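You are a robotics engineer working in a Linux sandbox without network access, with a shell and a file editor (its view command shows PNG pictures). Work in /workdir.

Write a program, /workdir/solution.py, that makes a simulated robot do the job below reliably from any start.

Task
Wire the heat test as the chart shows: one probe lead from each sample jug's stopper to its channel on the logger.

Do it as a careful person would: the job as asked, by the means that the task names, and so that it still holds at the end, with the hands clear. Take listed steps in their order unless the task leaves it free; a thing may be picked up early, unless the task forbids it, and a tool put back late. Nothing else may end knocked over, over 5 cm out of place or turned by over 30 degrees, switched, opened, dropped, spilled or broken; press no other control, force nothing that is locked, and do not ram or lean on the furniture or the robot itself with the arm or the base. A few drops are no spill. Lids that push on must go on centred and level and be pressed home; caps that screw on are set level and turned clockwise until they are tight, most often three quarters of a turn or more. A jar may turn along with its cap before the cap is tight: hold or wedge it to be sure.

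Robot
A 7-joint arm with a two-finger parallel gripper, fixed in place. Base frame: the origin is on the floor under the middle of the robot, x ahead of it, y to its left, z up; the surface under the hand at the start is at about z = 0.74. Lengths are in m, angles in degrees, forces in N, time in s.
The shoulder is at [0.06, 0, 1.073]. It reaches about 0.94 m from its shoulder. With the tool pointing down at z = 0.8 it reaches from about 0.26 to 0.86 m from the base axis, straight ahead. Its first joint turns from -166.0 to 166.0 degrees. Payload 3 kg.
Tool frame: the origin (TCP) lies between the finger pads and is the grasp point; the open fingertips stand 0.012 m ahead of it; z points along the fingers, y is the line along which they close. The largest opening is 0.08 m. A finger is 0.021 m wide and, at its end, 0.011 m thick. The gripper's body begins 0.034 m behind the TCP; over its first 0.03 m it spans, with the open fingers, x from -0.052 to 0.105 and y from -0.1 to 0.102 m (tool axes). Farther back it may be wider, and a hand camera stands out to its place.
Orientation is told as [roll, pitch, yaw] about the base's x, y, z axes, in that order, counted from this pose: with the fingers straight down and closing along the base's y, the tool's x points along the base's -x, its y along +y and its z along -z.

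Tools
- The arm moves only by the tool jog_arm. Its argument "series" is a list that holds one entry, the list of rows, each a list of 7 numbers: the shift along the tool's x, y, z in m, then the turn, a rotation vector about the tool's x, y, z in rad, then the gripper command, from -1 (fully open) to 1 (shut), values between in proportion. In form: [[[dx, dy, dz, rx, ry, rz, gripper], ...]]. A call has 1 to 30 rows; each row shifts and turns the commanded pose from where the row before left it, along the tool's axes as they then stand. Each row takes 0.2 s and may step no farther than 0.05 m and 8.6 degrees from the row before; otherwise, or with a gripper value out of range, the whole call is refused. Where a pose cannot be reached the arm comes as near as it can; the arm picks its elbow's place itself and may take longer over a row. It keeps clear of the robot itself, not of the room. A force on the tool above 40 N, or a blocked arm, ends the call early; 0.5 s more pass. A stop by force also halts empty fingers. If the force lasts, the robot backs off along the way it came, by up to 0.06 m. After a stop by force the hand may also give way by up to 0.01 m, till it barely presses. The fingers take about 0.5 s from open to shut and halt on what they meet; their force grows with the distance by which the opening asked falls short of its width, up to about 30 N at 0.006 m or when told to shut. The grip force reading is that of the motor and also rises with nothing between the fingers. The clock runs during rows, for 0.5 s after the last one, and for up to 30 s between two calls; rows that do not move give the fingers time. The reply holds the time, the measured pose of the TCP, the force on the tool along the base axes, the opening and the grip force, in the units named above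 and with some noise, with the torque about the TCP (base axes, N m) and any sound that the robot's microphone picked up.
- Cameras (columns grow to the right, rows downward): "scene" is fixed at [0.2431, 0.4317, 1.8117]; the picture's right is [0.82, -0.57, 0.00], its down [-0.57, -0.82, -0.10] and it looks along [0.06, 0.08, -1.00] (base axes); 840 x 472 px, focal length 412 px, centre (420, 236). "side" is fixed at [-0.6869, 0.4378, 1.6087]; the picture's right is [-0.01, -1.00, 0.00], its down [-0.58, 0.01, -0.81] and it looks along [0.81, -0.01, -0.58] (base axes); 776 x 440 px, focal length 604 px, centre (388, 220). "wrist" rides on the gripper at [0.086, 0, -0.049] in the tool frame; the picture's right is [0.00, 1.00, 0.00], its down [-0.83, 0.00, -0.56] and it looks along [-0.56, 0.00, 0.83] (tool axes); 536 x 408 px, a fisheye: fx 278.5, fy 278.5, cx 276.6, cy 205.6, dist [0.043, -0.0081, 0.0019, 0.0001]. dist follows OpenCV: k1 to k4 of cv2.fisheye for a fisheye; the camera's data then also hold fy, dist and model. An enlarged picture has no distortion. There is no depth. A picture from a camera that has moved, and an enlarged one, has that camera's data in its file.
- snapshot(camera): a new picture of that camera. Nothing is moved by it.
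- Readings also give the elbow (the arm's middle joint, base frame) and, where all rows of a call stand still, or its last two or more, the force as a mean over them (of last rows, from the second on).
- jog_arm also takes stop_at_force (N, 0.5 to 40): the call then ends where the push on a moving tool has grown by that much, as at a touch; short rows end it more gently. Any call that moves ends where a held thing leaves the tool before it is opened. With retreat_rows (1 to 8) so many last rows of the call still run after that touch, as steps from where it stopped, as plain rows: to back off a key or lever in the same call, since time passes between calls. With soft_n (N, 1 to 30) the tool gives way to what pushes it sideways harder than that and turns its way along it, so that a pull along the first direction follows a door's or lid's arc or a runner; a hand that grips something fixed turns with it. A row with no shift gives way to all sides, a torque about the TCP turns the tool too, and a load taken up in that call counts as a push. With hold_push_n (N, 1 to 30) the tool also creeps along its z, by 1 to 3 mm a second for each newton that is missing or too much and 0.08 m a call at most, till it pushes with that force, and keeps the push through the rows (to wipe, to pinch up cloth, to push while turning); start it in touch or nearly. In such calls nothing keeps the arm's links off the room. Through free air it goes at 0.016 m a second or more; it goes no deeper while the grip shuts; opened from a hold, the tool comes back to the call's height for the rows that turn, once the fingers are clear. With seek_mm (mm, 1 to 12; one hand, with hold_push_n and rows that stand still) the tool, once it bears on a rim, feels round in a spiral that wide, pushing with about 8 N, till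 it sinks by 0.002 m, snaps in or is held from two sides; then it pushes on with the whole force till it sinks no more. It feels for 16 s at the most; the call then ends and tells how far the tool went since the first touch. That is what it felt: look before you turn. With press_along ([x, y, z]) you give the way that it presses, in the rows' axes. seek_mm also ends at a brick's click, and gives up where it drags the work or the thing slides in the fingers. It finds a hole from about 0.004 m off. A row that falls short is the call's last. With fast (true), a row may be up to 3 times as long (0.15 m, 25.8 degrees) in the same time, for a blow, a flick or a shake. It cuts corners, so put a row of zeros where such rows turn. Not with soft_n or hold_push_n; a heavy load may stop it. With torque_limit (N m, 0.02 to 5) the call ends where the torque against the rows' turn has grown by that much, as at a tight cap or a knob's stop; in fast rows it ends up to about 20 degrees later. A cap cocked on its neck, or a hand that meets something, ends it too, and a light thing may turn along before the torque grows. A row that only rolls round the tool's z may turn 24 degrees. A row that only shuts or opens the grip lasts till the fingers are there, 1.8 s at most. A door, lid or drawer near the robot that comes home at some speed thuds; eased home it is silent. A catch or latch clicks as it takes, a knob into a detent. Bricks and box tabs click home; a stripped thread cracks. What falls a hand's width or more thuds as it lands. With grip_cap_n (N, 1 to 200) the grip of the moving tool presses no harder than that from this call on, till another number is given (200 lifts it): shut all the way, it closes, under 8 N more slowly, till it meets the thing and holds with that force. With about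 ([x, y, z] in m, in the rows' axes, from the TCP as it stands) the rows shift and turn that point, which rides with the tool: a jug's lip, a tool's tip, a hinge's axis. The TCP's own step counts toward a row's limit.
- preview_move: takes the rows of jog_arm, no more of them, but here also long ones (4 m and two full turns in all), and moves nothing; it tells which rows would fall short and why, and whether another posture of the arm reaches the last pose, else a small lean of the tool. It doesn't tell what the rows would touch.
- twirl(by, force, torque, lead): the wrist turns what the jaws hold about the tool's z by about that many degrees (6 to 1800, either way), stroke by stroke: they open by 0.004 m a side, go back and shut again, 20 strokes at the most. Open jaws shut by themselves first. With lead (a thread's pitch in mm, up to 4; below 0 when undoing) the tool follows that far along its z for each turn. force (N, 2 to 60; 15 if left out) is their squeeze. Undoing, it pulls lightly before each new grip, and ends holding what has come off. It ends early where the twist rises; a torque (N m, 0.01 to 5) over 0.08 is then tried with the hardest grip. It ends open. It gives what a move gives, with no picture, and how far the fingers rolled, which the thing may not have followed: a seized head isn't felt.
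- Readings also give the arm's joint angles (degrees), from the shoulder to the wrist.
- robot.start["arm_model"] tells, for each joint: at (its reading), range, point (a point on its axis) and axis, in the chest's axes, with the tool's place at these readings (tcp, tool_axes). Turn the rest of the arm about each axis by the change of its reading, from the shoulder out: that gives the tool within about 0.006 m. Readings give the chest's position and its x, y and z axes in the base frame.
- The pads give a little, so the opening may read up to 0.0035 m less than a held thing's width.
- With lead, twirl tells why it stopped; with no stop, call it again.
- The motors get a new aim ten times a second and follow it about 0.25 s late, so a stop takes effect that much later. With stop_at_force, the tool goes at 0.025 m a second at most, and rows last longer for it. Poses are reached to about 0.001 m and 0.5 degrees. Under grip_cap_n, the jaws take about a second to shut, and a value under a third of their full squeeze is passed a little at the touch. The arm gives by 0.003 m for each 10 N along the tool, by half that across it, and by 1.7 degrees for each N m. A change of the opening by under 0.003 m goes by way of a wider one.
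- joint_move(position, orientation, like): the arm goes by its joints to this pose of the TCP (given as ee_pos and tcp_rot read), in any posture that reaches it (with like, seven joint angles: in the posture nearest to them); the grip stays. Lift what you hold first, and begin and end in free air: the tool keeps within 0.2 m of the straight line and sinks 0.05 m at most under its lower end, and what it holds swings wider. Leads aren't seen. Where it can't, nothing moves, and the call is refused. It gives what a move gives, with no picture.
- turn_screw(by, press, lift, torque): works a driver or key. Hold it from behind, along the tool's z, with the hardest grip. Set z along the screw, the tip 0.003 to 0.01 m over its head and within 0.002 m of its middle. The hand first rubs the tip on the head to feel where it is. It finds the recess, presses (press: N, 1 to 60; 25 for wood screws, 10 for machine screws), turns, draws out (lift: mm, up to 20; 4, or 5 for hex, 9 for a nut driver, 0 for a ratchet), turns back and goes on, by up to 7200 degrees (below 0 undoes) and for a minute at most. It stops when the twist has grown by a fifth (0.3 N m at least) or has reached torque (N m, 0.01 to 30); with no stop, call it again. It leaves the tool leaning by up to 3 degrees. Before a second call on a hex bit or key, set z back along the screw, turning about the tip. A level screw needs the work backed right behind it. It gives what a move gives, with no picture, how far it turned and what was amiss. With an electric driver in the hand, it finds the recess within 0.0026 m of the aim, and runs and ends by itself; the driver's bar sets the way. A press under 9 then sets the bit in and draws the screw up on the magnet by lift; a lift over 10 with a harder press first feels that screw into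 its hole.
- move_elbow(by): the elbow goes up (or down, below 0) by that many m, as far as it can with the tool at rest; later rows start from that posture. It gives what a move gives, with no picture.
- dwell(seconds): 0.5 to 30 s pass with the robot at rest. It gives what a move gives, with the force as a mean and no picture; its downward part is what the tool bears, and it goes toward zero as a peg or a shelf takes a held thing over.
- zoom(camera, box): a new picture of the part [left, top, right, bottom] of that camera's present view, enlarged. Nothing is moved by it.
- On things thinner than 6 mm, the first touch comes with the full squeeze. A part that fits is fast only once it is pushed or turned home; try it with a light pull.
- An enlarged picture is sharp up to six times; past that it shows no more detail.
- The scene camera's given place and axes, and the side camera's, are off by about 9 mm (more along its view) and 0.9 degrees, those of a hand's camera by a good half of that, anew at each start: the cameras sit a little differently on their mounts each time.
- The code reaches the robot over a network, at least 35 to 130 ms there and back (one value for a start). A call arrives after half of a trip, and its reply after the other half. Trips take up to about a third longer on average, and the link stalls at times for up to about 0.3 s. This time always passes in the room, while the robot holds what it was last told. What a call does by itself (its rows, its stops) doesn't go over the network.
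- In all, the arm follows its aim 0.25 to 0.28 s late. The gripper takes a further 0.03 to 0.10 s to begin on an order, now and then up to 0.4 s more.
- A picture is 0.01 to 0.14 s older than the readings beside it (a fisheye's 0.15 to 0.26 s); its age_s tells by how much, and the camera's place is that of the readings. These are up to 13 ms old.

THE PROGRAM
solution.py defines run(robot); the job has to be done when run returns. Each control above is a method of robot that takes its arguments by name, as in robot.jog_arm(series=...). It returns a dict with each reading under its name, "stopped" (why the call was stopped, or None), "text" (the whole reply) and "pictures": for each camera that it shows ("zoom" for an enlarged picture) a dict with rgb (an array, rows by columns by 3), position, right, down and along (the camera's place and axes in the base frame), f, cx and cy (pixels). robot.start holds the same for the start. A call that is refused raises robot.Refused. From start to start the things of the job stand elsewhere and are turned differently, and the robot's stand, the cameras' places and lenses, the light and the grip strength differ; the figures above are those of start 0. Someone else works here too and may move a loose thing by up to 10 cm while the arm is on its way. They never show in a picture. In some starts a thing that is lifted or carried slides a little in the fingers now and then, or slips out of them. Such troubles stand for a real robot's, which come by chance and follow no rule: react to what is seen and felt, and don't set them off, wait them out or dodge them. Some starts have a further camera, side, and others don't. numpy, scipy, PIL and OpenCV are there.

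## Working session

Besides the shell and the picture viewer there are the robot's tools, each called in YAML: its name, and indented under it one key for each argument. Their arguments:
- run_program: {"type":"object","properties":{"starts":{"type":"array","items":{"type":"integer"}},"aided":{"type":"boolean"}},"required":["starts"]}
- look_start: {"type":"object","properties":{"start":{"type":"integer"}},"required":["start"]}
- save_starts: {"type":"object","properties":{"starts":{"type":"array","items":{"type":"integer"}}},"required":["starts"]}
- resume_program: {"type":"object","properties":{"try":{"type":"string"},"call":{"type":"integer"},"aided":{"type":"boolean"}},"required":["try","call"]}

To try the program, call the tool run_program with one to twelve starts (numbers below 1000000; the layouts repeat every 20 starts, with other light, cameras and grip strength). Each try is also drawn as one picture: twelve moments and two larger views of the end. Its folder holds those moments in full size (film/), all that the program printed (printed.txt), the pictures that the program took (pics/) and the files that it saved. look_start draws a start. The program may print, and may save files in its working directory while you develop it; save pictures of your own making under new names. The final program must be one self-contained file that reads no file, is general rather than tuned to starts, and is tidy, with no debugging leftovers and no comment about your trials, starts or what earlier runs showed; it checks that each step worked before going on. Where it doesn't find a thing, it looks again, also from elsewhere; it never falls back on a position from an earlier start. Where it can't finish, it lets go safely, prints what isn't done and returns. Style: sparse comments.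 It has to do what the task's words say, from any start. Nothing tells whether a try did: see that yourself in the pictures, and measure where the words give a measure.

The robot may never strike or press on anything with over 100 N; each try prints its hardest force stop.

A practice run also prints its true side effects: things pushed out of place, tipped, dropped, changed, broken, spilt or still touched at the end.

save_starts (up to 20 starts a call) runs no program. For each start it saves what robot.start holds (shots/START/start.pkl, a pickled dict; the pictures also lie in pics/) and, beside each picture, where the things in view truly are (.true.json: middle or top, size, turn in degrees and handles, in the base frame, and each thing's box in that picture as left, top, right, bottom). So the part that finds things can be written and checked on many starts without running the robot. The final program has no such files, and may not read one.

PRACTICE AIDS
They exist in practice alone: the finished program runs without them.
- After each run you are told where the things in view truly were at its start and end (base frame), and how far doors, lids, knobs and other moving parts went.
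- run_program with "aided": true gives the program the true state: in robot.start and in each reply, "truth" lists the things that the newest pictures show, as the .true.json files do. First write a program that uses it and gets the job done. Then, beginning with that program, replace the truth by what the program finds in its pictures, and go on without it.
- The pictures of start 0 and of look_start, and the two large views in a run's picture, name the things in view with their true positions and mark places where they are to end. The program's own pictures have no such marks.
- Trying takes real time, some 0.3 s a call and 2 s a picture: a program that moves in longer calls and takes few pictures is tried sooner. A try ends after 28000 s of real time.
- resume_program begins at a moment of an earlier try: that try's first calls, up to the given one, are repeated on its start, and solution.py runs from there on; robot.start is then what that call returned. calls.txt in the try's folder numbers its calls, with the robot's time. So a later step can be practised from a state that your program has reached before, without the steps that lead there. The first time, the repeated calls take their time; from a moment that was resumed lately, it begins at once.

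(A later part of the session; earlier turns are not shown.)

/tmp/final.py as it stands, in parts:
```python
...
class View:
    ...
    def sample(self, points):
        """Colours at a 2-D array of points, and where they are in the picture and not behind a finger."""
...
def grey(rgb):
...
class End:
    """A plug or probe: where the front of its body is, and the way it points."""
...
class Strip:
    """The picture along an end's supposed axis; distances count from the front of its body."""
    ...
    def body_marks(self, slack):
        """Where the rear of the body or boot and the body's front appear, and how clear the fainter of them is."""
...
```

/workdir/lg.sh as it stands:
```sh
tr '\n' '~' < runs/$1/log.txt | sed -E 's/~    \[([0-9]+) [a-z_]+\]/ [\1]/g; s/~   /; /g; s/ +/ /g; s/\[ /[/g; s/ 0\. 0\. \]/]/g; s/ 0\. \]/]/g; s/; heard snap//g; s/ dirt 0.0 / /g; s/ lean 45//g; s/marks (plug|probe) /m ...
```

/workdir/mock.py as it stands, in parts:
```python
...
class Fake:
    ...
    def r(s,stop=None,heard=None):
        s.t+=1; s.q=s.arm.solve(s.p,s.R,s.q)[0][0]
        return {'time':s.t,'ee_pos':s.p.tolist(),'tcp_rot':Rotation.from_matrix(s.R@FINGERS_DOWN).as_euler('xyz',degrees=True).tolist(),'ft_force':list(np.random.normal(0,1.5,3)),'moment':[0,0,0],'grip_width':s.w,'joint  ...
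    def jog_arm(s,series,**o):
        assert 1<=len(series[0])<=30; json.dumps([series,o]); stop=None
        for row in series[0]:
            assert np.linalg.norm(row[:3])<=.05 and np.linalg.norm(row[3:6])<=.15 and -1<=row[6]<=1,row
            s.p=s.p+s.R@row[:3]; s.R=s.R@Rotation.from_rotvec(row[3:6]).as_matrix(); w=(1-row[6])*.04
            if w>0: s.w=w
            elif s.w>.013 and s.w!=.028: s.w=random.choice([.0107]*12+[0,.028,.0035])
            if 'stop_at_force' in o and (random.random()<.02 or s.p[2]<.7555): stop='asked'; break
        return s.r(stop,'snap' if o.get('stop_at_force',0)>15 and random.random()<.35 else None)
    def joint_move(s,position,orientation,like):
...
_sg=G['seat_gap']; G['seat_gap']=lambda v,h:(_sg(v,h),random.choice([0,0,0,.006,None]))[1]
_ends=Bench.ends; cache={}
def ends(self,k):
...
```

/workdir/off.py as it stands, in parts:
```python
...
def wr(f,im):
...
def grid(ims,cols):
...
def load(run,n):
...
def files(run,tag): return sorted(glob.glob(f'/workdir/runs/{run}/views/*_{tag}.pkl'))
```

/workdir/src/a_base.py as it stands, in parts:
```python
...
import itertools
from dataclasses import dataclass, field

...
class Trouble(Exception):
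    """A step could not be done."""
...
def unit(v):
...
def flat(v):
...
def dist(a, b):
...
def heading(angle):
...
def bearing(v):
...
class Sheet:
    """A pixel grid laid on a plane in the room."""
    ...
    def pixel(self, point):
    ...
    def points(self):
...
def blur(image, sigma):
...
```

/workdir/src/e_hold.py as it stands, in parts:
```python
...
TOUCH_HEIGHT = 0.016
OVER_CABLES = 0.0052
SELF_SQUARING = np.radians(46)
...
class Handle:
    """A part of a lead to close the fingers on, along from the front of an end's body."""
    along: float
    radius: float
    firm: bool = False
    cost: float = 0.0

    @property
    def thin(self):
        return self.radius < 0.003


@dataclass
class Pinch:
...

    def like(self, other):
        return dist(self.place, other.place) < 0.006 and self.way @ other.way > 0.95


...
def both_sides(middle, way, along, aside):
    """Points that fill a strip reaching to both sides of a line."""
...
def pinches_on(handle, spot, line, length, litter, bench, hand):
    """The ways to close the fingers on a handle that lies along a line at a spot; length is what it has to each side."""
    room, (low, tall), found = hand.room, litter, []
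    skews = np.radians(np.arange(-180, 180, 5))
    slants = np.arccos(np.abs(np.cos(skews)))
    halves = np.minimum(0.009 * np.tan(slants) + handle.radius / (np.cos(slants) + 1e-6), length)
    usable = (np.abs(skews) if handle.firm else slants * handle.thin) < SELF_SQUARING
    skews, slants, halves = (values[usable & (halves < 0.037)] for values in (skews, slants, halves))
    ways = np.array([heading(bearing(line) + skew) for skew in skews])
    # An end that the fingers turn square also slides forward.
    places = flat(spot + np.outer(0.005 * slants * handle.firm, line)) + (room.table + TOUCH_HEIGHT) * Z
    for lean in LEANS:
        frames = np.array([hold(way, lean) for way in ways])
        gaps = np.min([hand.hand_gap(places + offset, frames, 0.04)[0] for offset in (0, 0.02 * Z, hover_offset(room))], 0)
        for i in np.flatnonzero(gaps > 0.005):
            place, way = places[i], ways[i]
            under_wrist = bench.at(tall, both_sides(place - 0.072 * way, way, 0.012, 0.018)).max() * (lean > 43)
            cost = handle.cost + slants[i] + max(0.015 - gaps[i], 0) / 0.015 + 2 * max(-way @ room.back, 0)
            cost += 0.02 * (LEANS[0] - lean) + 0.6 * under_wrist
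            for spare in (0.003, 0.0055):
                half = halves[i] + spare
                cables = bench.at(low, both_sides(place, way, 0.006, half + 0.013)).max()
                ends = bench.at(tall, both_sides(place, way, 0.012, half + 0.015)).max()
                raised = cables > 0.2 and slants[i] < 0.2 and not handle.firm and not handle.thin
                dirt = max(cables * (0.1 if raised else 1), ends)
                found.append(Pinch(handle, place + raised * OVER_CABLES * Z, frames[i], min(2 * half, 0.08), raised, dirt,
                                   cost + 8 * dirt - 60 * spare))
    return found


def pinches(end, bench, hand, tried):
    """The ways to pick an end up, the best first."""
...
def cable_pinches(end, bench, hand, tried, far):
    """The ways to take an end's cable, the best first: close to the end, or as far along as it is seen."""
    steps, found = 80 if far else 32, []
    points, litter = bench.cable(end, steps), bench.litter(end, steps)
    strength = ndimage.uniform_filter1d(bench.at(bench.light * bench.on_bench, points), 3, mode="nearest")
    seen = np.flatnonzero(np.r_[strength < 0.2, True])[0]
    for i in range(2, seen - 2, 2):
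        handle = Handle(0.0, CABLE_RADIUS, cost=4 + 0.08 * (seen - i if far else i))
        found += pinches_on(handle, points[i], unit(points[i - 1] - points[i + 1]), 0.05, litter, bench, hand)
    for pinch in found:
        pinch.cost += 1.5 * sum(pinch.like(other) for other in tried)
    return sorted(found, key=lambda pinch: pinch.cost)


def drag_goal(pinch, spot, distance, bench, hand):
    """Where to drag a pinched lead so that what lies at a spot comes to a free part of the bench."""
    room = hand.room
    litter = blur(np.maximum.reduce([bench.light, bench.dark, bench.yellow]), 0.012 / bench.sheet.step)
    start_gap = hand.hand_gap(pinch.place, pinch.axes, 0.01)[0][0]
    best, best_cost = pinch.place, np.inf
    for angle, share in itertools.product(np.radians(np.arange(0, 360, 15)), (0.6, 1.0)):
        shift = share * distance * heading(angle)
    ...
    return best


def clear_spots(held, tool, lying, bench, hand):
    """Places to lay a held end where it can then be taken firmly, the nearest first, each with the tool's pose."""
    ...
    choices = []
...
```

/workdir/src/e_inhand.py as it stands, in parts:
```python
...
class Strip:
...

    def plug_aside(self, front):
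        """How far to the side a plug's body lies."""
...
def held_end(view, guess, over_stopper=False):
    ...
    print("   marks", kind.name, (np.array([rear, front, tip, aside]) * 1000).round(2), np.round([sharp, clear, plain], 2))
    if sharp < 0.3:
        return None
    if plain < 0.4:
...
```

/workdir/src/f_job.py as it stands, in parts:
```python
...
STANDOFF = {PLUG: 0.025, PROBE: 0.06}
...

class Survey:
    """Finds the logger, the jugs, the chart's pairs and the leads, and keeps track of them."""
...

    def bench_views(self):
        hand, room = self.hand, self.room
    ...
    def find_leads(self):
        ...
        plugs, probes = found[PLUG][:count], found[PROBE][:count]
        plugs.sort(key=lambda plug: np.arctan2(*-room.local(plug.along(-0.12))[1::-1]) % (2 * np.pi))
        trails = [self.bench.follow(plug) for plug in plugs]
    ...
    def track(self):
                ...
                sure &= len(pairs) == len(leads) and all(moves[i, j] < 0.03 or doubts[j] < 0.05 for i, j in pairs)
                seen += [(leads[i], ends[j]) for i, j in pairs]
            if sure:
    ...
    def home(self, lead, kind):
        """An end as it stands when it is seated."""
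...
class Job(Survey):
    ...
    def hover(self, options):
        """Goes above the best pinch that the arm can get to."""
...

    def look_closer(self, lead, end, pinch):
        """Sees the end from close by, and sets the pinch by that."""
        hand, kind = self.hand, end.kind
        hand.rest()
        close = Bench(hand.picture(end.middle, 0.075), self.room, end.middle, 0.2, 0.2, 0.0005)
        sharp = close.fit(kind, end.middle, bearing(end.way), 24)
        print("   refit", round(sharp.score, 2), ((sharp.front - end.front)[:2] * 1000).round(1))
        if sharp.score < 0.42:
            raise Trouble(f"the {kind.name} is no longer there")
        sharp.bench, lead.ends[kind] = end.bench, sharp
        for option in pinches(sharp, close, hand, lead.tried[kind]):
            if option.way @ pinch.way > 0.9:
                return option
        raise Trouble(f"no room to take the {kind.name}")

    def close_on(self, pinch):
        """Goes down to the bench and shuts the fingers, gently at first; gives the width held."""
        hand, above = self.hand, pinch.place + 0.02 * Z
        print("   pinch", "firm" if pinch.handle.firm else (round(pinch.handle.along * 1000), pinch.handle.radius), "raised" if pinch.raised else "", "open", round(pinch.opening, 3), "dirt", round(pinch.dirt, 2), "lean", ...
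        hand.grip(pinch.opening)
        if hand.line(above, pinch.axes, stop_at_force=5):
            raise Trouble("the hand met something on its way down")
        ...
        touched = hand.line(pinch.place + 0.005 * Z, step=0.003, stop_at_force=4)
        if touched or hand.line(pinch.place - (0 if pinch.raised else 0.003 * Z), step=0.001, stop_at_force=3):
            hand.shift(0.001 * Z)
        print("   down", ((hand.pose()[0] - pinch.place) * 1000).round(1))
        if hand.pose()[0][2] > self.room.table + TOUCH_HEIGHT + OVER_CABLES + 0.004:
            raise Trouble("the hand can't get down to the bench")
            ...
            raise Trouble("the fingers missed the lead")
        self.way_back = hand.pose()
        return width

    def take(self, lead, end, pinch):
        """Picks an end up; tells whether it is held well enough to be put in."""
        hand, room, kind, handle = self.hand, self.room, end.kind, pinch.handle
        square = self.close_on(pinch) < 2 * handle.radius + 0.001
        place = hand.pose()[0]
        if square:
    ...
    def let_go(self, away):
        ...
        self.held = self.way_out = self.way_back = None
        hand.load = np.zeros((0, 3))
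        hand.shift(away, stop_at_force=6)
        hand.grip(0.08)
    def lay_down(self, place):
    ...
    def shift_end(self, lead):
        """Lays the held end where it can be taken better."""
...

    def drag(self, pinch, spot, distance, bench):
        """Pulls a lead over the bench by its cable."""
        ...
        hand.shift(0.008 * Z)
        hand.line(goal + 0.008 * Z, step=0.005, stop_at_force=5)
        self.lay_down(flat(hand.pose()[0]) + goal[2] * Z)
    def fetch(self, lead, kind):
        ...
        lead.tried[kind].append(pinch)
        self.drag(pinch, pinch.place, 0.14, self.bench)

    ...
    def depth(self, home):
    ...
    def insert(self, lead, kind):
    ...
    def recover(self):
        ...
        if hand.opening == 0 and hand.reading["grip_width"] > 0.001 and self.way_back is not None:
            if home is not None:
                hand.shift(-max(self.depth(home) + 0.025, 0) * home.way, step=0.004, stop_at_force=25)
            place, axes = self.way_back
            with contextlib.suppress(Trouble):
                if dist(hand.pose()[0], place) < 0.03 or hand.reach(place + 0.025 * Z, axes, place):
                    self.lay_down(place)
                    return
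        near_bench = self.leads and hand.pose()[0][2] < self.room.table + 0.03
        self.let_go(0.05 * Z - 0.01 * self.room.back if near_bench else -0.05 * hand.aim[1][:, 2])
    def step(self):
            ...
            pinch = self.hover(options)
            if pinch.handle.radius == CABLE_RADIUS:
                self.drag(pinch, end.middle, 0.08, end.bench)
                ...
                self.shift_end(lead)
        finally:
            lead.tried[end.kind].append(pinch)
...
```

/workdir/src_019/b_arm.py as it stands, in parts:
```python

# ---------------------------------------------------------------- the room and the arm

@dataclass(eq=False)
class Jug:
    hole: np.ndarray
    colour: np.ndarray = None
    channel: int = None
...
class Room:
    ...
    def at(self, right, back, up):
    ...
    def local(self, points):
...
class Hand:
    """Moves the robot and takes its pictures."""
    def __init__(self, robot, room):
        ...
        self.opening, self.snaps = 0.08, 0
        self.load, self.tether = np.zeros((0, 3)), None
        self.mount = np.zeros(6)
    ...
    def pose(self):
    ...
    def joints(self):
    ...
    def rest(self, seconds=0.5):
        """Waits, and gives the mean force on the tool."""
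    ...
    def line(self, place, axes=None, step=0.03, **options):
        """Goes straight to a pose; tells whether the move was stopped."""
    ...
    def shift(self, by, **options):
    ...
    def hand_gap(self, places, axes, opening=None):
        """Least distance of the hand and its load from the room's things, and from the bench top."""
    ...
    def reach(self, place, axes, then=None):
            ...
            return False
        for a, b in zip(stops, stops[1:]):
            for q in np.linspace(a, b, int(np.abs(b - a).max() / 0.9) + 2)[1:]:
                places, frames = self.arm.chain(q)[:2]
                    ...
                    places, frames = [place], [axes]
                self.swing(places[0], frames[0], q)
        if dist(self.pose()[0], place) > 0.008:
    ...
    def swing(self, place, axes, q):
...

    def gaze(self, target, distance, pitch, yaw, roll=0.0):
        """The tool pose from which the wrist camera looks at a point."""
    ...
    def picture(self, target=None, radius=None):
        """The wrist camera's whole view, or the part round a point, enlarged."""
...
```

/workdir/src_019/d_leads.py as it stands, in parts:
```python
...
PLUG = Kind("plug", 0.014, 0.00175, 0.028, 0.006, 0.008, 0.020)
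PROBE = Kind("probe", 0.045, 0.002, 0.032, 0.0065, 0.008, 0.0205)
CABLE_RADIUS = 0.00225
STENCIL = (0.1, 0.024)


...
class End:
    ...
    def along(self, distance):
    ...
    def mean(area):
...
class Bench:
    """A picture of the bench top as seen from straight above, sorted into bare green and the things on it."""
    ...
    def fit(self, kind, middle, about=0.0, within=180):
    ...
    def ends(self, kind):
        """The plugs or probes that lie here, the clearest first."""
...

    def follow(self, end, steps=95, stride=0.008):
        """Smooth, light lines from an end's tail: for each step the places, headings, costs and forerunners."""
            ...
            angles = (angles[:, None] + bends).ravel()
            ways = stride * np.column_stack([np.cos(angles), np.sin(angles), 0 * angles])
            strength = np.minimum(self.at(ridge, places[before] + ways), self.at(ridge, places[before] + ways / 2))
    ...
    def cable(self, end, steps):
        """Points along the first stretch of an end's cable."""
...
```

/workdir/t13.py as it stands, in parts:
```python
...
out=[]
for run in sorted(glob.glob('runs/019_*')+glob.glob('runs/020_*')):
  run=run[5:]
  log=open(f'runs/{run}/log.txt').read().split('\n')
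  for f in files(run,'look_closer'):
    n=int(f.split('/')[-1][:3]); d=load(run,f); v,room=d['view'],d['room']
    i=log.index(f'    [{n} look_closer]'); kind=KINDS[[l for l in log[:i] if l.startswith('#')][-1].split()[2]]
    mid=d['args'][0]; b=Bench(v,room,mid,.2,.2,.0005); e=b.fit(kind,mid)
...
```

View /workdir/v/a.png

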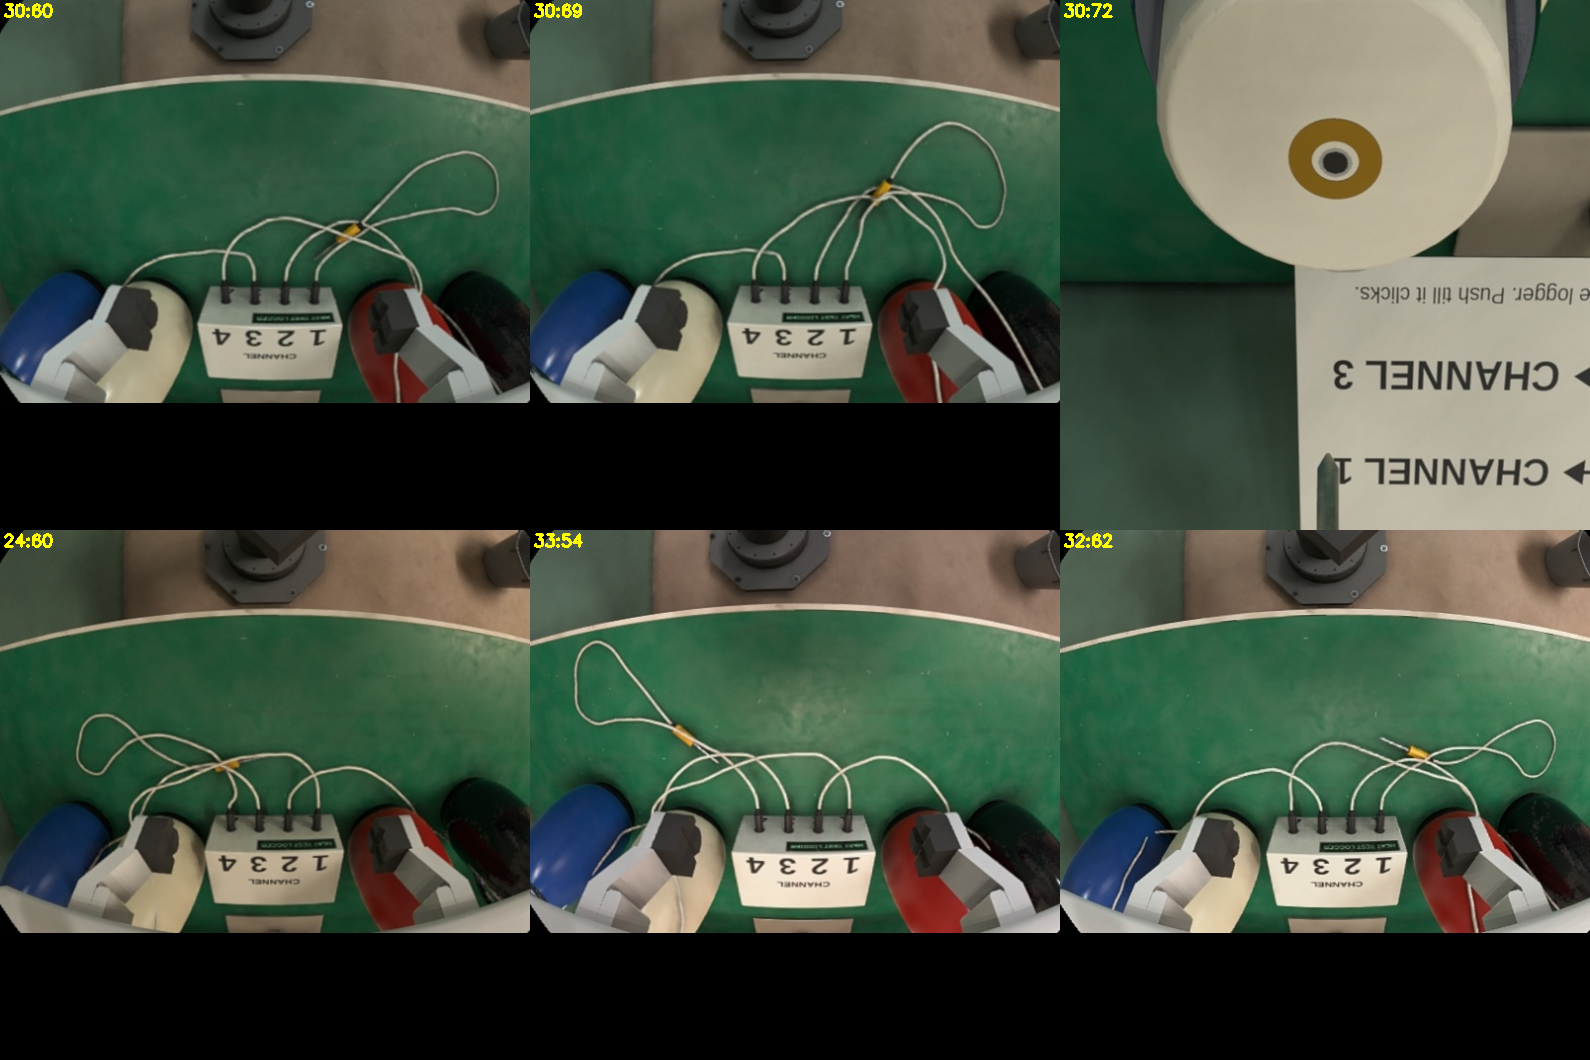

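```bash
cd /workdir; cp -r src src_020; python - <<'E'
def edit(p):
    global s,path
    if 'path' in globals() and path: open(path,'w').write(s)
    path=p
    if p: s=open(p).read()
def rep(a,b,n=1):
    global s
    assert s.count(a)==n,(a,s.count(a))
    s=s.replace(a,b)
def between(a,b,new):
    global s
    i=s.index(a); j=s.index(b,i); s=s[:i]+new+s[j:]

edit('src/b_arm.py')
rep('''# ---------------------------------------------------------------- the room and the arm

''','''# ---------------------------------------------------------------- the room and the arm

CABLE_PULL = 4.0


''')
rep("self.load, self.tether = np.zeros((0, 3)), None","self.load, self.tether, self.trail = np.zeros((0, 3)), None, []")
rep('''        for a, b in zip(stops, stops[1:]):
            for q in np.linspace(a, b, int(np.abs(b - a).max() / 0.9) + 2)[1:]:''','''        move, stride = (self.tow, 0.3) if len(self.load) else (self.swing, 0.9)
        for a, b in zip(stops, stops[1:]):
            for q in np.linspace(a, b, int(np.abs(b - a).max() / stride) + 2)[1:]:''')
rep("                self.swing(places[0], frames[0], q)","                move(places[0], frames[0], q)")
rep('''    def gaze(self''','''    def tow(self, place, axes, q):
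        """Goes on with a lead in the fingers, but no farther once its cable draws taut."""
        self.trail.append((*self.pose(), self.joints()))
        for _ in range(3):
            stopped = self.line(place, axes, stop_at_force=CABLE_PULL)
            print("   tow", int(stopped), round(np.linalg.norm(self.reading["ft_force"]), 1), round(np.abs(self.joints() - q).max(), 2), round(dist(self.pose()[0], place) * 1000))
            if self.reading["grip_width"] < 0.001:
                raise Trouble("the lead has slipped out of the fingers")
            if np.linalg.norm(self.reading["ft_force"]) > CABLE_PULL and np.linalg.norm(self.rest()) > 0.75 * CABLE_PULL:
                raise Trouble("the lead is caught")
            if not stopped:
                break
        if np.abs(self.joints() - q).max() > 0.15 or dist(self.pose()[0], place) > 0.005:
            self.swing(place, axes, q)

    def retrace(self):
        """Takes a lead back the way it came."""
        while self.trail:
            self.swing(*self.trail.pop())

    def gaze(self''')

edit('src/d_leads.py')
rep('''    def follow(self''','''    def covered(self, end):
        """Whether a cable lies on an end's body."""
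        kind = end.kind
        top = Sheet(end.middle, end.way, np.cross(Z, end.way), kind.body - 0.004, 2 * kind.radius - 0.004, 0.0005)
        other = (1 - self.yellow) * self.seen if kind is PROBE else self.light
        return (self.at(other, top.points()) > 0.5).mean() > 0.03

    def follow(self''')
rep("CABLE_RADIUS = 0.00225\n","CABLE_RADIUS = 0.00225\nCABLE_STRIDE = 0.008\n")
rep("def follow(self, end, steps=95, stride=0.008):","def follow(self, end, steps=95):")
rep("ways = stride * np","ways = CABLE_STRIDE * np")

edit('src/e_hold.py')
rep("OVER_CABLES = 0.0052","OVER_CABLES = 0.0042")
rep('''    def like(self''','''    @property
    def on_cable(self):
        return self.handle.radius == CABLE_RADIUS

    def like(self''')
rep("for spare in (0.003, 0.0055):","for spare in (0.0055, 0.009) if handle.thin else (0.003, 0.0055):")
rep("handle = Handle(0.0, CABLE_RADIUS, cost=4 + 0.08 * (seen - i if far else i))",
    "along = -end.kind.body - end.kind.boot - i * CABLE_STRIDE\n        handle = Handle(along, CABLE_RADIUS, cost=4.2 + 0.08 * (seen - i if far else i))")
between("def drag_goal(","def clear_spots(",'''def drag_goal(pinch, spot, slack, bench, hand):
    """Where to drag a pinched cable so that what trails from a spot, a length of slack behind, comes to lie free."""
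    room = hand.room
    litter = blur(np.maximum.reduce([bench.light, bench.dark, bench.yellow]), 0.015 / bench.sheet.step)
    start_gap = hand.hand_gap(pinch.place, pinch.axes, 0.01)[0][0]
    best, best_cost = pinch.place, np.inf
    for angle, distance in itertools.product(np.radians(np.arange(0, 360, 15)), np.arange(0.04, 0.19, 0.02)):
        path = pinch.place + np.outer([0.1, 0.25, 0.5, 0.75, 1], distance * heading(angle))
        pull = flat(path[-1] - spot)
        drawn = max(np.linalg.norm(pull) - slack, 0)
        lying = spot + drawn * unit(pull)
        right, back, _ = room.local(lying)
        cost = 12 * bench.at(litter, lying[None])[0] + abs(back - 0.6 * room.edge) / 0.04 + max(abs(right) - 0.25, 0) / 0.06
        cost += max(room.edge + 0.025 - room.local(path[-1])[1], 0) / 0.005 + max(0.05 - drawn, 0) / 0.02 + distance / 0.2
        if cost < best_cost and hand.hand_gap(path, pinch.axes, 0.01)[0].min() > min(start_gap, 0.012):
            best, best_cost = path[-1], cost
    return best


''')

edit('src/f_job.py')
rep("plugs.sort(key=lambda plug: np.arctan2(*-room.local(plug.along(-0.12))[1::-1]) % (2 * np.pi))",
    "plugs.sort(key=lambda plug: np.arctan2(*room.local(plug.along(-0.12))[:2] * [1, -1]))")
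rep("seen += [(leads[i], ends[j]) for i, j in pairs]","seen += [(leads[i], same_way_round(ends[j], leads[i].ends[kind])) for i, j in pairs]")
rep('''class Survey:''','''def same_way_round(end, before):
    """An end that is half hidden and has hardly moved still points the way it did."""
    if end.score > 0.68 or end.way @ before.way > 0 or dist(end.middle, before.middle) > 0.04 or before.bench is None:
        return end
    return replace(end.bench.fit(end.kind, end.middle, bearing(-end.way), 24), bench=end.bench)


class Survey:''')
between("    def look_closer(","    def close_on(",'''    def look_closer(self, lead, end, pinch):
        """Sees the end from close by and sets the pinch by that, or turns to its cable where it doesn't lie free."""
        hand, kind, tried = self.hand, end.kind, lead.tried[end.kind]
        hand.rest()
        close = Bench(hand.picture(end.middle, 0.075), self.room, end.middle, 0.2, 0.2, 0.0005)
        sharp = close.fit(kind, end.middle, bearing(end.way), 24)
        print("   refit", round(sharp.score, 2), "COVERED" * bool(close.covered(sharp)))
        if sharp.score < 0.42:
            raise Trouble(f"the {kind.name} is no longer there")
        sharp.bench, lead.ends[kind] = end.bench, sharp
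        options = [option for option in pinches(sharp, close, hand, tried) if option.way @ pinch.way > 0.9]
        free = options and options[0].dirt < 0.5 and not close.covered(sharp)
        if not free and sum(other.on_cable for other in tried) < 4:
            cables = [option for option in cable_pinches(sharp, end.bench, hand, tried, far=False) if option.dirt < 0.5]
            if cables:
                return self.hover(cables)
        if not options:
            raise Trouble(f"no room to take the {kind.name}")
        return options[0]

''')
rep("if touched or hand.line(pinch.place - (0 if pinch.raised else 0.003 * Z), step=0.001, stop_at_force=3):",
    "if touched or hand.line(pinch.place + (-0.003 if pinch.handle.thin else 0.001) * Z, step=0.001, stop_at_force=3):")
rep("self.room.table + TOUCH_HEIGHT + OVER_CABLES + 0.004:","self.room.table + TOUCH_HEIGHT + OVER_CABLES + 0.005:")
rep("self.way_back = hand.pose()\n","self.way_back = hand.pose()[0]\n")
rep("        hand.load = np.zeros((0, 3))\n","        hand.load, hand.trail = np.zeros((0, 3)), []\n")
between("    def drag(","        self.close_on(pinch)\n        hand.shift(0.008",'''    def drag(self, pinch, spot, slack, bench):
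        """Pulls a lead over the bench by its cable."""
        hand, goal = self.hand, drag_goal(pinch, spot, slack, bench, self.hand)
        print("   drag", self.room.local(pinch.place)[:2].round(3), self.room.local(goal)[:2].round(3))
''')
rep("hand.line(goal + 0.008 * Z, step=0.005, stop_at_force=5)","hand.line(goal + 0.008 * Z, step=0.005, stop_at_force=CABLE_PULL)")
rep("self.drag(pinch, pinch.place, 0.14, self.bench)","self.drag(pinch, pinch.place, 0.0, self.bench)")
between("            if home is not None:\n                hand.shift(-max","        near_bench =",'''            if home is not None:
                hand.shift(-max(self.depth(home) + STANDOFF[home.kind], 0) * home.way, step=0.004, stop_at_force=25)
            with contextlib.suppress(Trouble):
                hand.retrace()
                self.lay_down(self.way_back)
                return
''')
between("            if pinch.handle.radius == CABLE_RADIUS:","        finally:",'''            if not pinch.on_cable:
                pinch = self.look_closer(lead, end, pinch)
                end = lead.ends[end.kind]
                print("   skew", round(np.degrees(np.arccos(np.clip(pinch.way @ end.way, -1, 1)))))
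            if pinch.on_cable:
                self.drag(pinch, end.middle, -pinch.handle.along - end.kind.body / 2, end.bench)
            elif self.take(lead, end, pinch):
                self.insert(lead, end.kind)
            else:
                self.shift_end(lead)
''')
edit('src/a_base.py')
rep("from dataclasses import dataclass, field","from dataclasses import dataclass, field, replace")
edit(None)
E
sh mk.sh; cat t8.py | head -20; cat > t14.py <<'E'
from off import *
import sys
class R: pass
rob=R(); rob.start=pickle.load(open('shots/0/start.pkl','rb'))
ims=[]
for run,n in [('020_start30',61),('020_start30',67),('020_start30',70),('020_start24',61),('019_start1',68),('020_start32',63),('020_start33',55),('020_start31',58),('019_start0',52),('019_start9',58),('019_start5',61),('020_start30',35)]:
    d=load(run,n); room=d['room']; room.plugged={0,1,2,3}; hand=Hand(rob,room); kind=PLUG if n==35 else PROBE
    m=max(int(f.split('/')[-1][:3]) for f in files(run,'bench_views') if int(f.split('/')[-1][:3])<n)
    far=Bench(load(run,m)['view'],room,room.at(0,-.12,0),1.2,.46,.001)
    mid=d['args'][0]; old=min((l[0][kind.name] for l in d['leads']),key=lambda e:dist(e[0]-e[1]*kind.body/2,mid))
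    e=Bench(d['view'],room,mid,.2,.2,.0005).fit(kind,mid,bearing(old[1]),24)
    t=time.time(); c=cable_pinches(e,far,hand,[],False)
    im=np.ascontiguousarray(far.colours); P=lambda p:tuple(np.rint(far.sheet.pixel(p)).astype(int).tolist())
    for p in far.cable(e,32): cv2.circle(im,P(p),1,(255,0,0),-1)
    if c:
        p=c[0]; slack=-p.handle.along-kind.body/2; g=drag_goal(p,e.middle,slack,far,hand); side=np.cross(Z,p.way)*p.opening/2
        cv2.line(im,P(p.place-side),P(p.place+side),(0,255,255),2); cv2.arrowedLine(im,P(p.place),P(g),(255,0,255),1)
        pull=flat(g-e.middle); cv2.circle(im,P(e.middle+max(np.linalg.norm(pull)-slack,0)*unit(pull)),5,(255,255,0),1)
        print(run,n,round(p.cost,1),round(p.dirt,2),round(slack,3),round(time.time()-t,1))
    x=P(e.middle)[0]; im=np.ascontiguousarray(im[90:400,max(x-200,0):x+200]); cv2.putText(im,run[9:]+':'+str(n),(3,14),0,.5,(255,255,0),1); ims.append(im)
wr('v/a.png',grid(ims,4))
E
python t14.py
```

```text
from off import *
import sys
D=pickle.load(open('ends.pkl','rb')); ims=[]
for s in map(int,sys.argv[1:]):
    (t,l,b,e,J),E,a=D[s]; room=Room(t,l,b,e+.004,[Jug(h) for h in J]); V,_,d=survey(s)
    B=Bench(V['top0'],room,room.at(0,-.12,0),1.0,.36,.0012); im=np.ascontiguousarray(B.colours)
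    for j in room.jugs: cv2.circle(im,tuple(np.rint(B.sheet.pixel(j.hole)).astype(int)),int(.066/.0012),(255,0,255),1)
    cv2.putText(im,str(s),(3,20),0,.7,(255,255,0),2); ims.append(im)
wr('v/a.png',grid(ims,2))
020_start30 61 4.1 0.0 0.072 2.5
020_start30 67 4.0 0.0 0.056 2.5
020_start30 70 3.8 0.0 0.04 2.2
020_start24 61 4.6 0.0 0.04 1.5
019_start1 68 5.0 0.01 0.12 2.0
020_start32 63 4.9 0.0 0.152 1.8
020_start33 55 4.1 0.0 0.072 2.1
020_start31 58 4.6 0.0 0.088 1.6
019_start0 52 3.8 0.0 0.04 2.3
019_start9 58 3.8 0.0 0.04 2.1
019_start5 61 4.5 0.0 0.104 2.2
```

View /workdir/v/a.png

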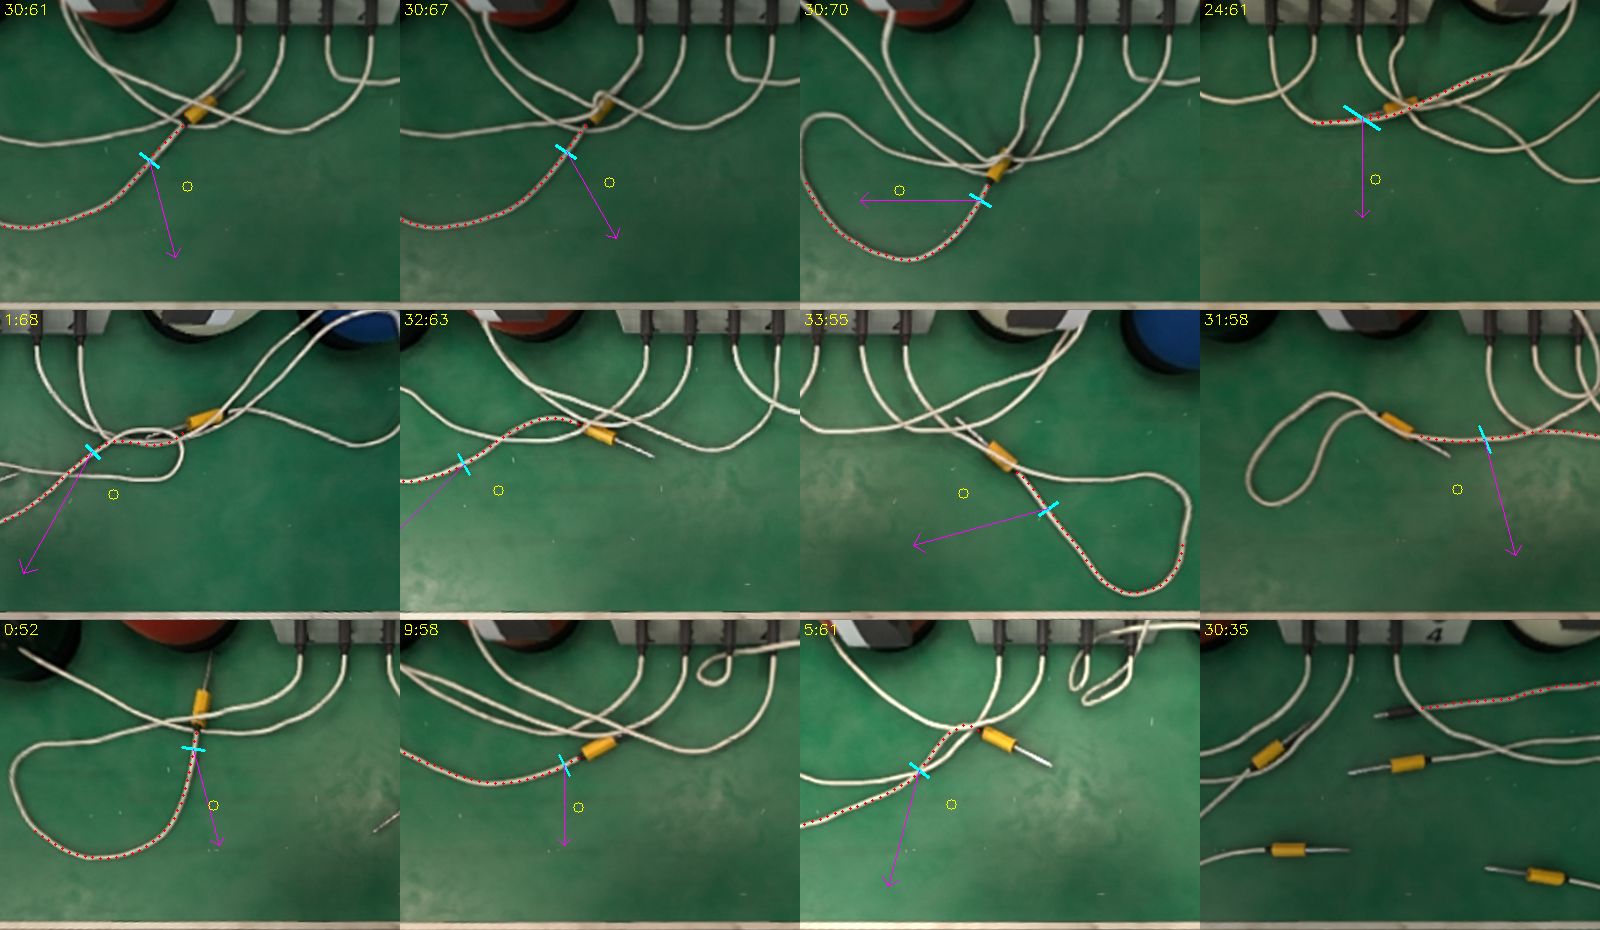

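```bash
cd /workdir; cat > t15.py <<'E'
from off import *
def bootness(b,e):
    pts=Sheet(e.along(-e.kind.body-0.0035),e.way,np.cross(Z,e.way),0.004,0.008,0.0005).points()
    return float(b.at(b.dark,pts).mean())
out=[]
for run in sorted(glob.glob('runs/019_*')+glob.glob('runs/020_*')):
  run=run[5:]
  log=open(f'runs/{run}/log.txt').read().split('\n')
  for f in files(run,'look_closer'):
    n=int(f.split('/')[-1][:3]); d=load(run,f); v,room=d['view'],d['room']
    i=log.index(f'    [{n} look_closer]'); w=[l for l in log[:i] if l.startswith('#')][-1].split()
    if w[2]!='probe': continue
    mid=d['args'][0]; b=Bench(v,room,mid,.2,.2,.0005); a=bearing(room.back)+np.radians(float(w[-4]))
    e=b.fit(PROBE,mid,a,24); r=End(PROBE,e.along(-PROBE.body),-e.way); r2=b.fit(PROBE,mid,a+np.pi,24)
    im=v.sample(Sheet(e.middle,e.way,-np.cross(Z,e.way),.13,.04,.0005).points())[0]
    out.append((bootness(b,e)-bootness(b,r),bootness(b,e),bootness(b,r),e.score,r2.score,run[9:]+':'+str(n),im))
out.sort(key=lambda x:x[0]); ims=[]
print([round(x[0],2) for x in out])
for x in out[:24]:
    im=np.ascontiguousarray(x[-1]); cv2.putText(im,f'{x[5]} {x[1]:.2f} {x[2]:.2f} | {x[3]:.2f} {x[4]:.2f}',(2,12),0,.42,(255,255,0),1); ims.append(im)
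wr('v/a.png',grid(ims,6))
E
python t15.py
```

```text
[-0.72, -0.67, -0.33, -0.01, 0.07, 0.09, 0.15, 0.16, 0.17, 0.26, 0.26, 0.27, 0.27, 0.29, 0.3, 0.3, 0.33, 0.33, 0.35, 0.35, 0.38, 0.39, 0.39, 0.39, 0.39, 0.4, 0.42, 0.43, 0.43, 0.43, 0.44, 0.44, 0.45, 0.46, 0.46, 0.46, 0.47, 0.48, 0.48, 0.48, 0.5, 0.51, 0.51, 0.52, 0.55, 0.55, 0.55, 0.55, 0.55, 0.56, 0.56, 0.57, 0.57, 0.58, 0.58, 0.58, 0.59, 0.6, 0.6, 0.6, 0.61, 0.62, 0.63, 0.64, 0.65, 0.65, 0.65, 0.66, 0.66, 0.67, 0.67, 0.67, 0.68, 0.68, 0.7, 0.72, 0.74]
```

View /workdir/v/a.png

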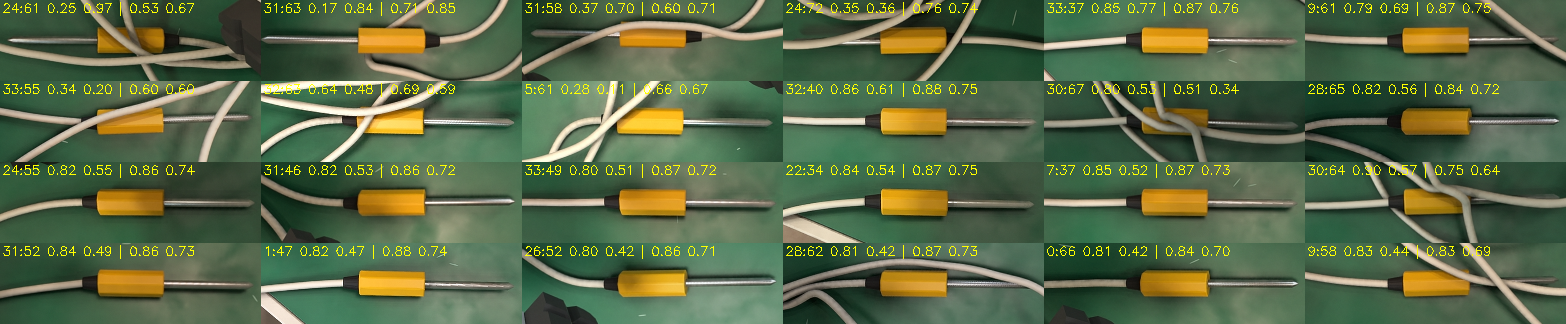

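```bash
cd /workdir; cat > t16.py <<'E'
from off import *
out=[]
for run in sorted(glob.glob('runs/019_*')+glob.glob('runs/020_*')):
  run=run[5:]
  for f in files(run,'inspect'):
    n=int(f.split('/')[-1][:3]); d=load(run,f); v,e=d['view'],d['held']
    if e.kind is not PROBE: continue
    s=Strip(v,e); rear,front,sharp,clear=s.body_marks(.016)
    shade=grey(s.colours[:,np.abs(s.aside)<.002]).mean(1)
    a=np.interp(front+np.linspace(.002,.006,9),s.ahead,shade).mean(); b=np.interp(rear-np.linspace(.002,.005,9),s.ahead,shade).mean()
    out.append((a/b,sharp,clear,run[9:]+':'+str(n),s.colours[450:1550:3,::3].transpose(1,0,2)))
out.sort(key=lambda x:x[0]); ims=[]
print([round(x[0],2) for x in out[:40]],len(out))
for x in out[:8]+sorted(out,key=lambda x:x[1])[:4]+sorted(out,key=lambda x:x[2])[:4]:
    im=np.ascontiguousarray(x[-1]); cv2.putText(im,f'{x[3]} {x[0]:.2f} {x[1]:.2f} {x[2]:.2f}',(2,12),0,.42,(255,255,0),1); ims.append(im)
wr('v/a.png',grid(ims,4))
E
python t16.py; sh lg.sh 019_start1 | grep "\[68\]" | cut -c1-200
```

```text
[np.float64(0.44), np.float64(0.62), np.float64(1.41), np.float64(1.42), np.float64(2.46), np.float64(2.58), np.float64(2.6), np.float64(2.61), np.float64(2.69), np.float64(2.76), np.float64(2.95), np.float64(2.95), np.float64(2.95), np.float64(2.99), np.float64(3.01), np.float64(3.04), np.float64(3.06), np.float64(3.08), np.float64(3.09), np.float64(3.1), np.float64(3.12), np.float64(3.14), np.float64(3.14), np.float64(3.15), np.float64(3.19), np.float64(3.21), np.float64(3.22), np.float64(3.24), np.float64(3.25), np.float64(3.27), np.float64(3.28), np.float64(3.28), np.float64(3.29), np.float64(3.33), np.float64(3.34), np.float64(3.36), np.float64(3.36), np.float64(3.37), np.float64(3.4), np.float64(3.51)] 119
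# 922.2 probe 4 [0.186 -0.088] -52 0.66 cost 3.4 [68]; refit 0.63 [1.3 1.8]; skew 6; pinch (-23, 0.0065) raised open 0.027 dirt 0.02; down [0.4 0.7]; closed 0.0118 [0.5 0.5 0.6]; laid at [0.218 -0.134
```

View /workdir/v/a.png

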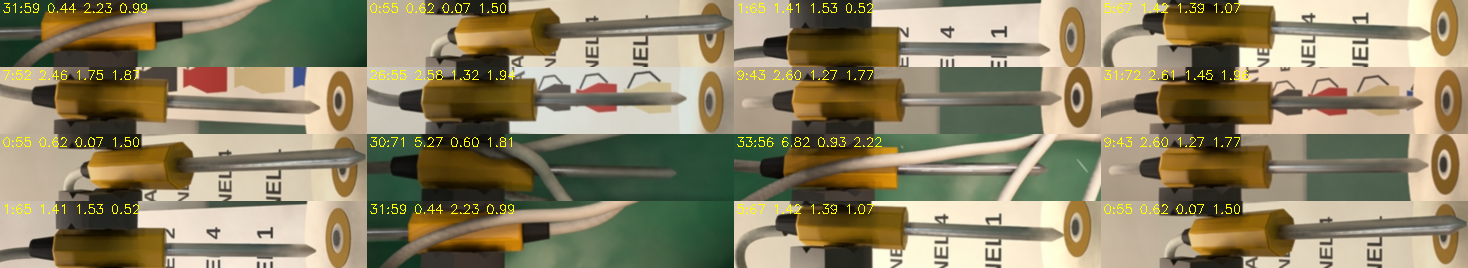

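```bash
cd /workdir; cat > ed.py <<'E'
path=None; s=''
def edit(p):
    global s,path
    if path: open(path,'w').write(s)
    path=p
    if p: s=open(p).read()
def rep(a,b,n=1):
    global s
    assert s.count(a)==n,(a,s.count(a))
    s=s.replace(a,b)
def between(a,b,new):
    global s
    i=s.index(a); j=s.index(b,i); s=s[:i]+new+s[j:]
E
python - <<'E'
from ed import *
edit('src/e_inhand.py')
rep('''    def plug_aside(''','''    def tail_first(self, rear, front):
        """Whether it is darker before a probe's body than behind it, where the black boot should be."""
        shade, out = grey(self.colours[:, np.abs(self.aside) < 0.002]).mean(1), np.linspace(0.002, 0.005, 9)
        return np.interp(front + out, self.ahead, shade).mean() < np.interp(rear - out, self.ahead, shade).mean()

    def plug_aside(''')
rep("    if sharp < 0.3:\n","    if sharp < 0.3 or (kind is PROBE and strip.tail_first(rear, front)):\n")
edit('src/f_job.py')
rep('''        sharp = close.fit(kind, end.middle, bearing(end.way), 24)
        print("   refit", round(sharp.score, 2), "COVERED" * bool(close.covered(sharp)))
''','''        sharp, reverse = (close.fit(kind, end.middle, bearing(way), 24) for way in (end.way, -end.way))
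        print("   refit", round(sharp.score, 2), "COVERED" * bool(close.covered(sharp)), "REVERSED" * bool(reverse.score > sharp.score + 0.04))
        if reverse.score > sharp.score + 0.04:
            sharp = reverse
''')
rep("        options = [option for option in pinches(sharp, close, hand, tried) if option.way @ pinch.way > 0.9]\n","        options = pinches(sharp, close, hand, tried)\n")
rep('''        if not options:
            raise Trouble(f"no room to take the {kind.name}")
        return options[0]
''','''        alike = [option for option in options if option.way @ pinch.way > 0.9 and option.cost < options[0].cost + 1]
        return alike[0] if alike else self.hover(options)
''')
edit('src/e_hold.py')
rep('''    for i in range(2, seen - 2, 2):
''','''    breadth = np.array([bench.at(bench.light, both_sides(b, unit(a - b), 0.006, 0.009)).sum() for a, b in zip(points, points[1:])])
    for i in range(2, seen - 2, 2):
        doubled = max(breadth[i - 1] / (np.median(breadth[:seen]) + 1e-6) - 1.15, 0)
''')
rep("cost=4.2 + 0.08 * (seen - i if far else i))","cost=4.2 + 0.08 * (seen - i if far else i) + 4 * doubled)")
edit(None)
E
sh mk.sh; sed -i "s/^_ends=Bench.ends/Bench.covered=lambda s,e:random.random()<.1\n_ends=Bench.ends/; s/\[.0107\]\*12/[.0107]*40/; s/random.random()<.02 or s.p\[2\]<.7555/random.random()<.002 or s.p[2]<.7555/; s/np.random.normal(0,1.5,3)/np.random.normal(0,.9,3)/; s/random.random()<.35 else None)/random.random()<.6 else None)/" mock.py; (timeout 550 python mock.py 3 1 > /tmp/m1 2>&1 & timeout 550 python mock.py 12 2 > /tmp/m2 2>&1; wait); tail -n 5 /tmp/m1; tail -n 5 /tmp/m2
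```

```text
{'#': 31, 'refit': 28, 'skew': 28, 'pinch': 22, 'down': 38, 'closed': 38, 'tow': 165, 'laid at': 9, 'moved plug': 8, 'drag': 13, 'pinch firm': 16, 'socket': 6, 'peck': 10, 'ease': 19, 'push': 19, 'heard snap': 16, 'Not yet: the end sits badly in the fingers.': 1, 'recover': 10, "Not yet: the socket can't be seen.": 3, 'STOP left the tool': 2, "Not yet: the stopper isn't where it was.": 2, 'moved probe': 1, 'seat plug': 24, 'NOT SEEN plug': 2, 'Not yet: a plug has come out.': 2, 'STANDS OUT plug': 1, 'Not yet: a plug had to be pressed home again.': 1, 'seat probe': 9, 'STANDS OUT probe': 1, 'Not yet: a probe had to be pressed home again.': 1, 'All leads are wired as the chart shows.': 1} 193
{'#': 40, 'drag': 14, 'pinch': 31, 'down': 42, 'closed': 41, 'refit': 35, 'skew': 35, 'tow': 150, 'laid at': 17, 'moved plug': 5, "Not yet: the hand can't get down to the bench.": 1, 'recover': 12, 'pinch firm': 11, "Not yet: the socket can't be seen.": 2, 'STOP left the tool': 2, 'socket': 4, 'peck': 7, 'ease': 11, 'heard snap': 7, 'push': 11, 'Not yet: the arm was stopped: left the tool.': 1, 'Not yet: the fingers missed the lead.': 1, 'Not yet: the end sits badly in the fingers.': 1, "Not yet: the arm can't get at the lead.": 6, 'moved probe': 10, "Not done: the probe for channel 4 isn't in.": 1} 160
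```

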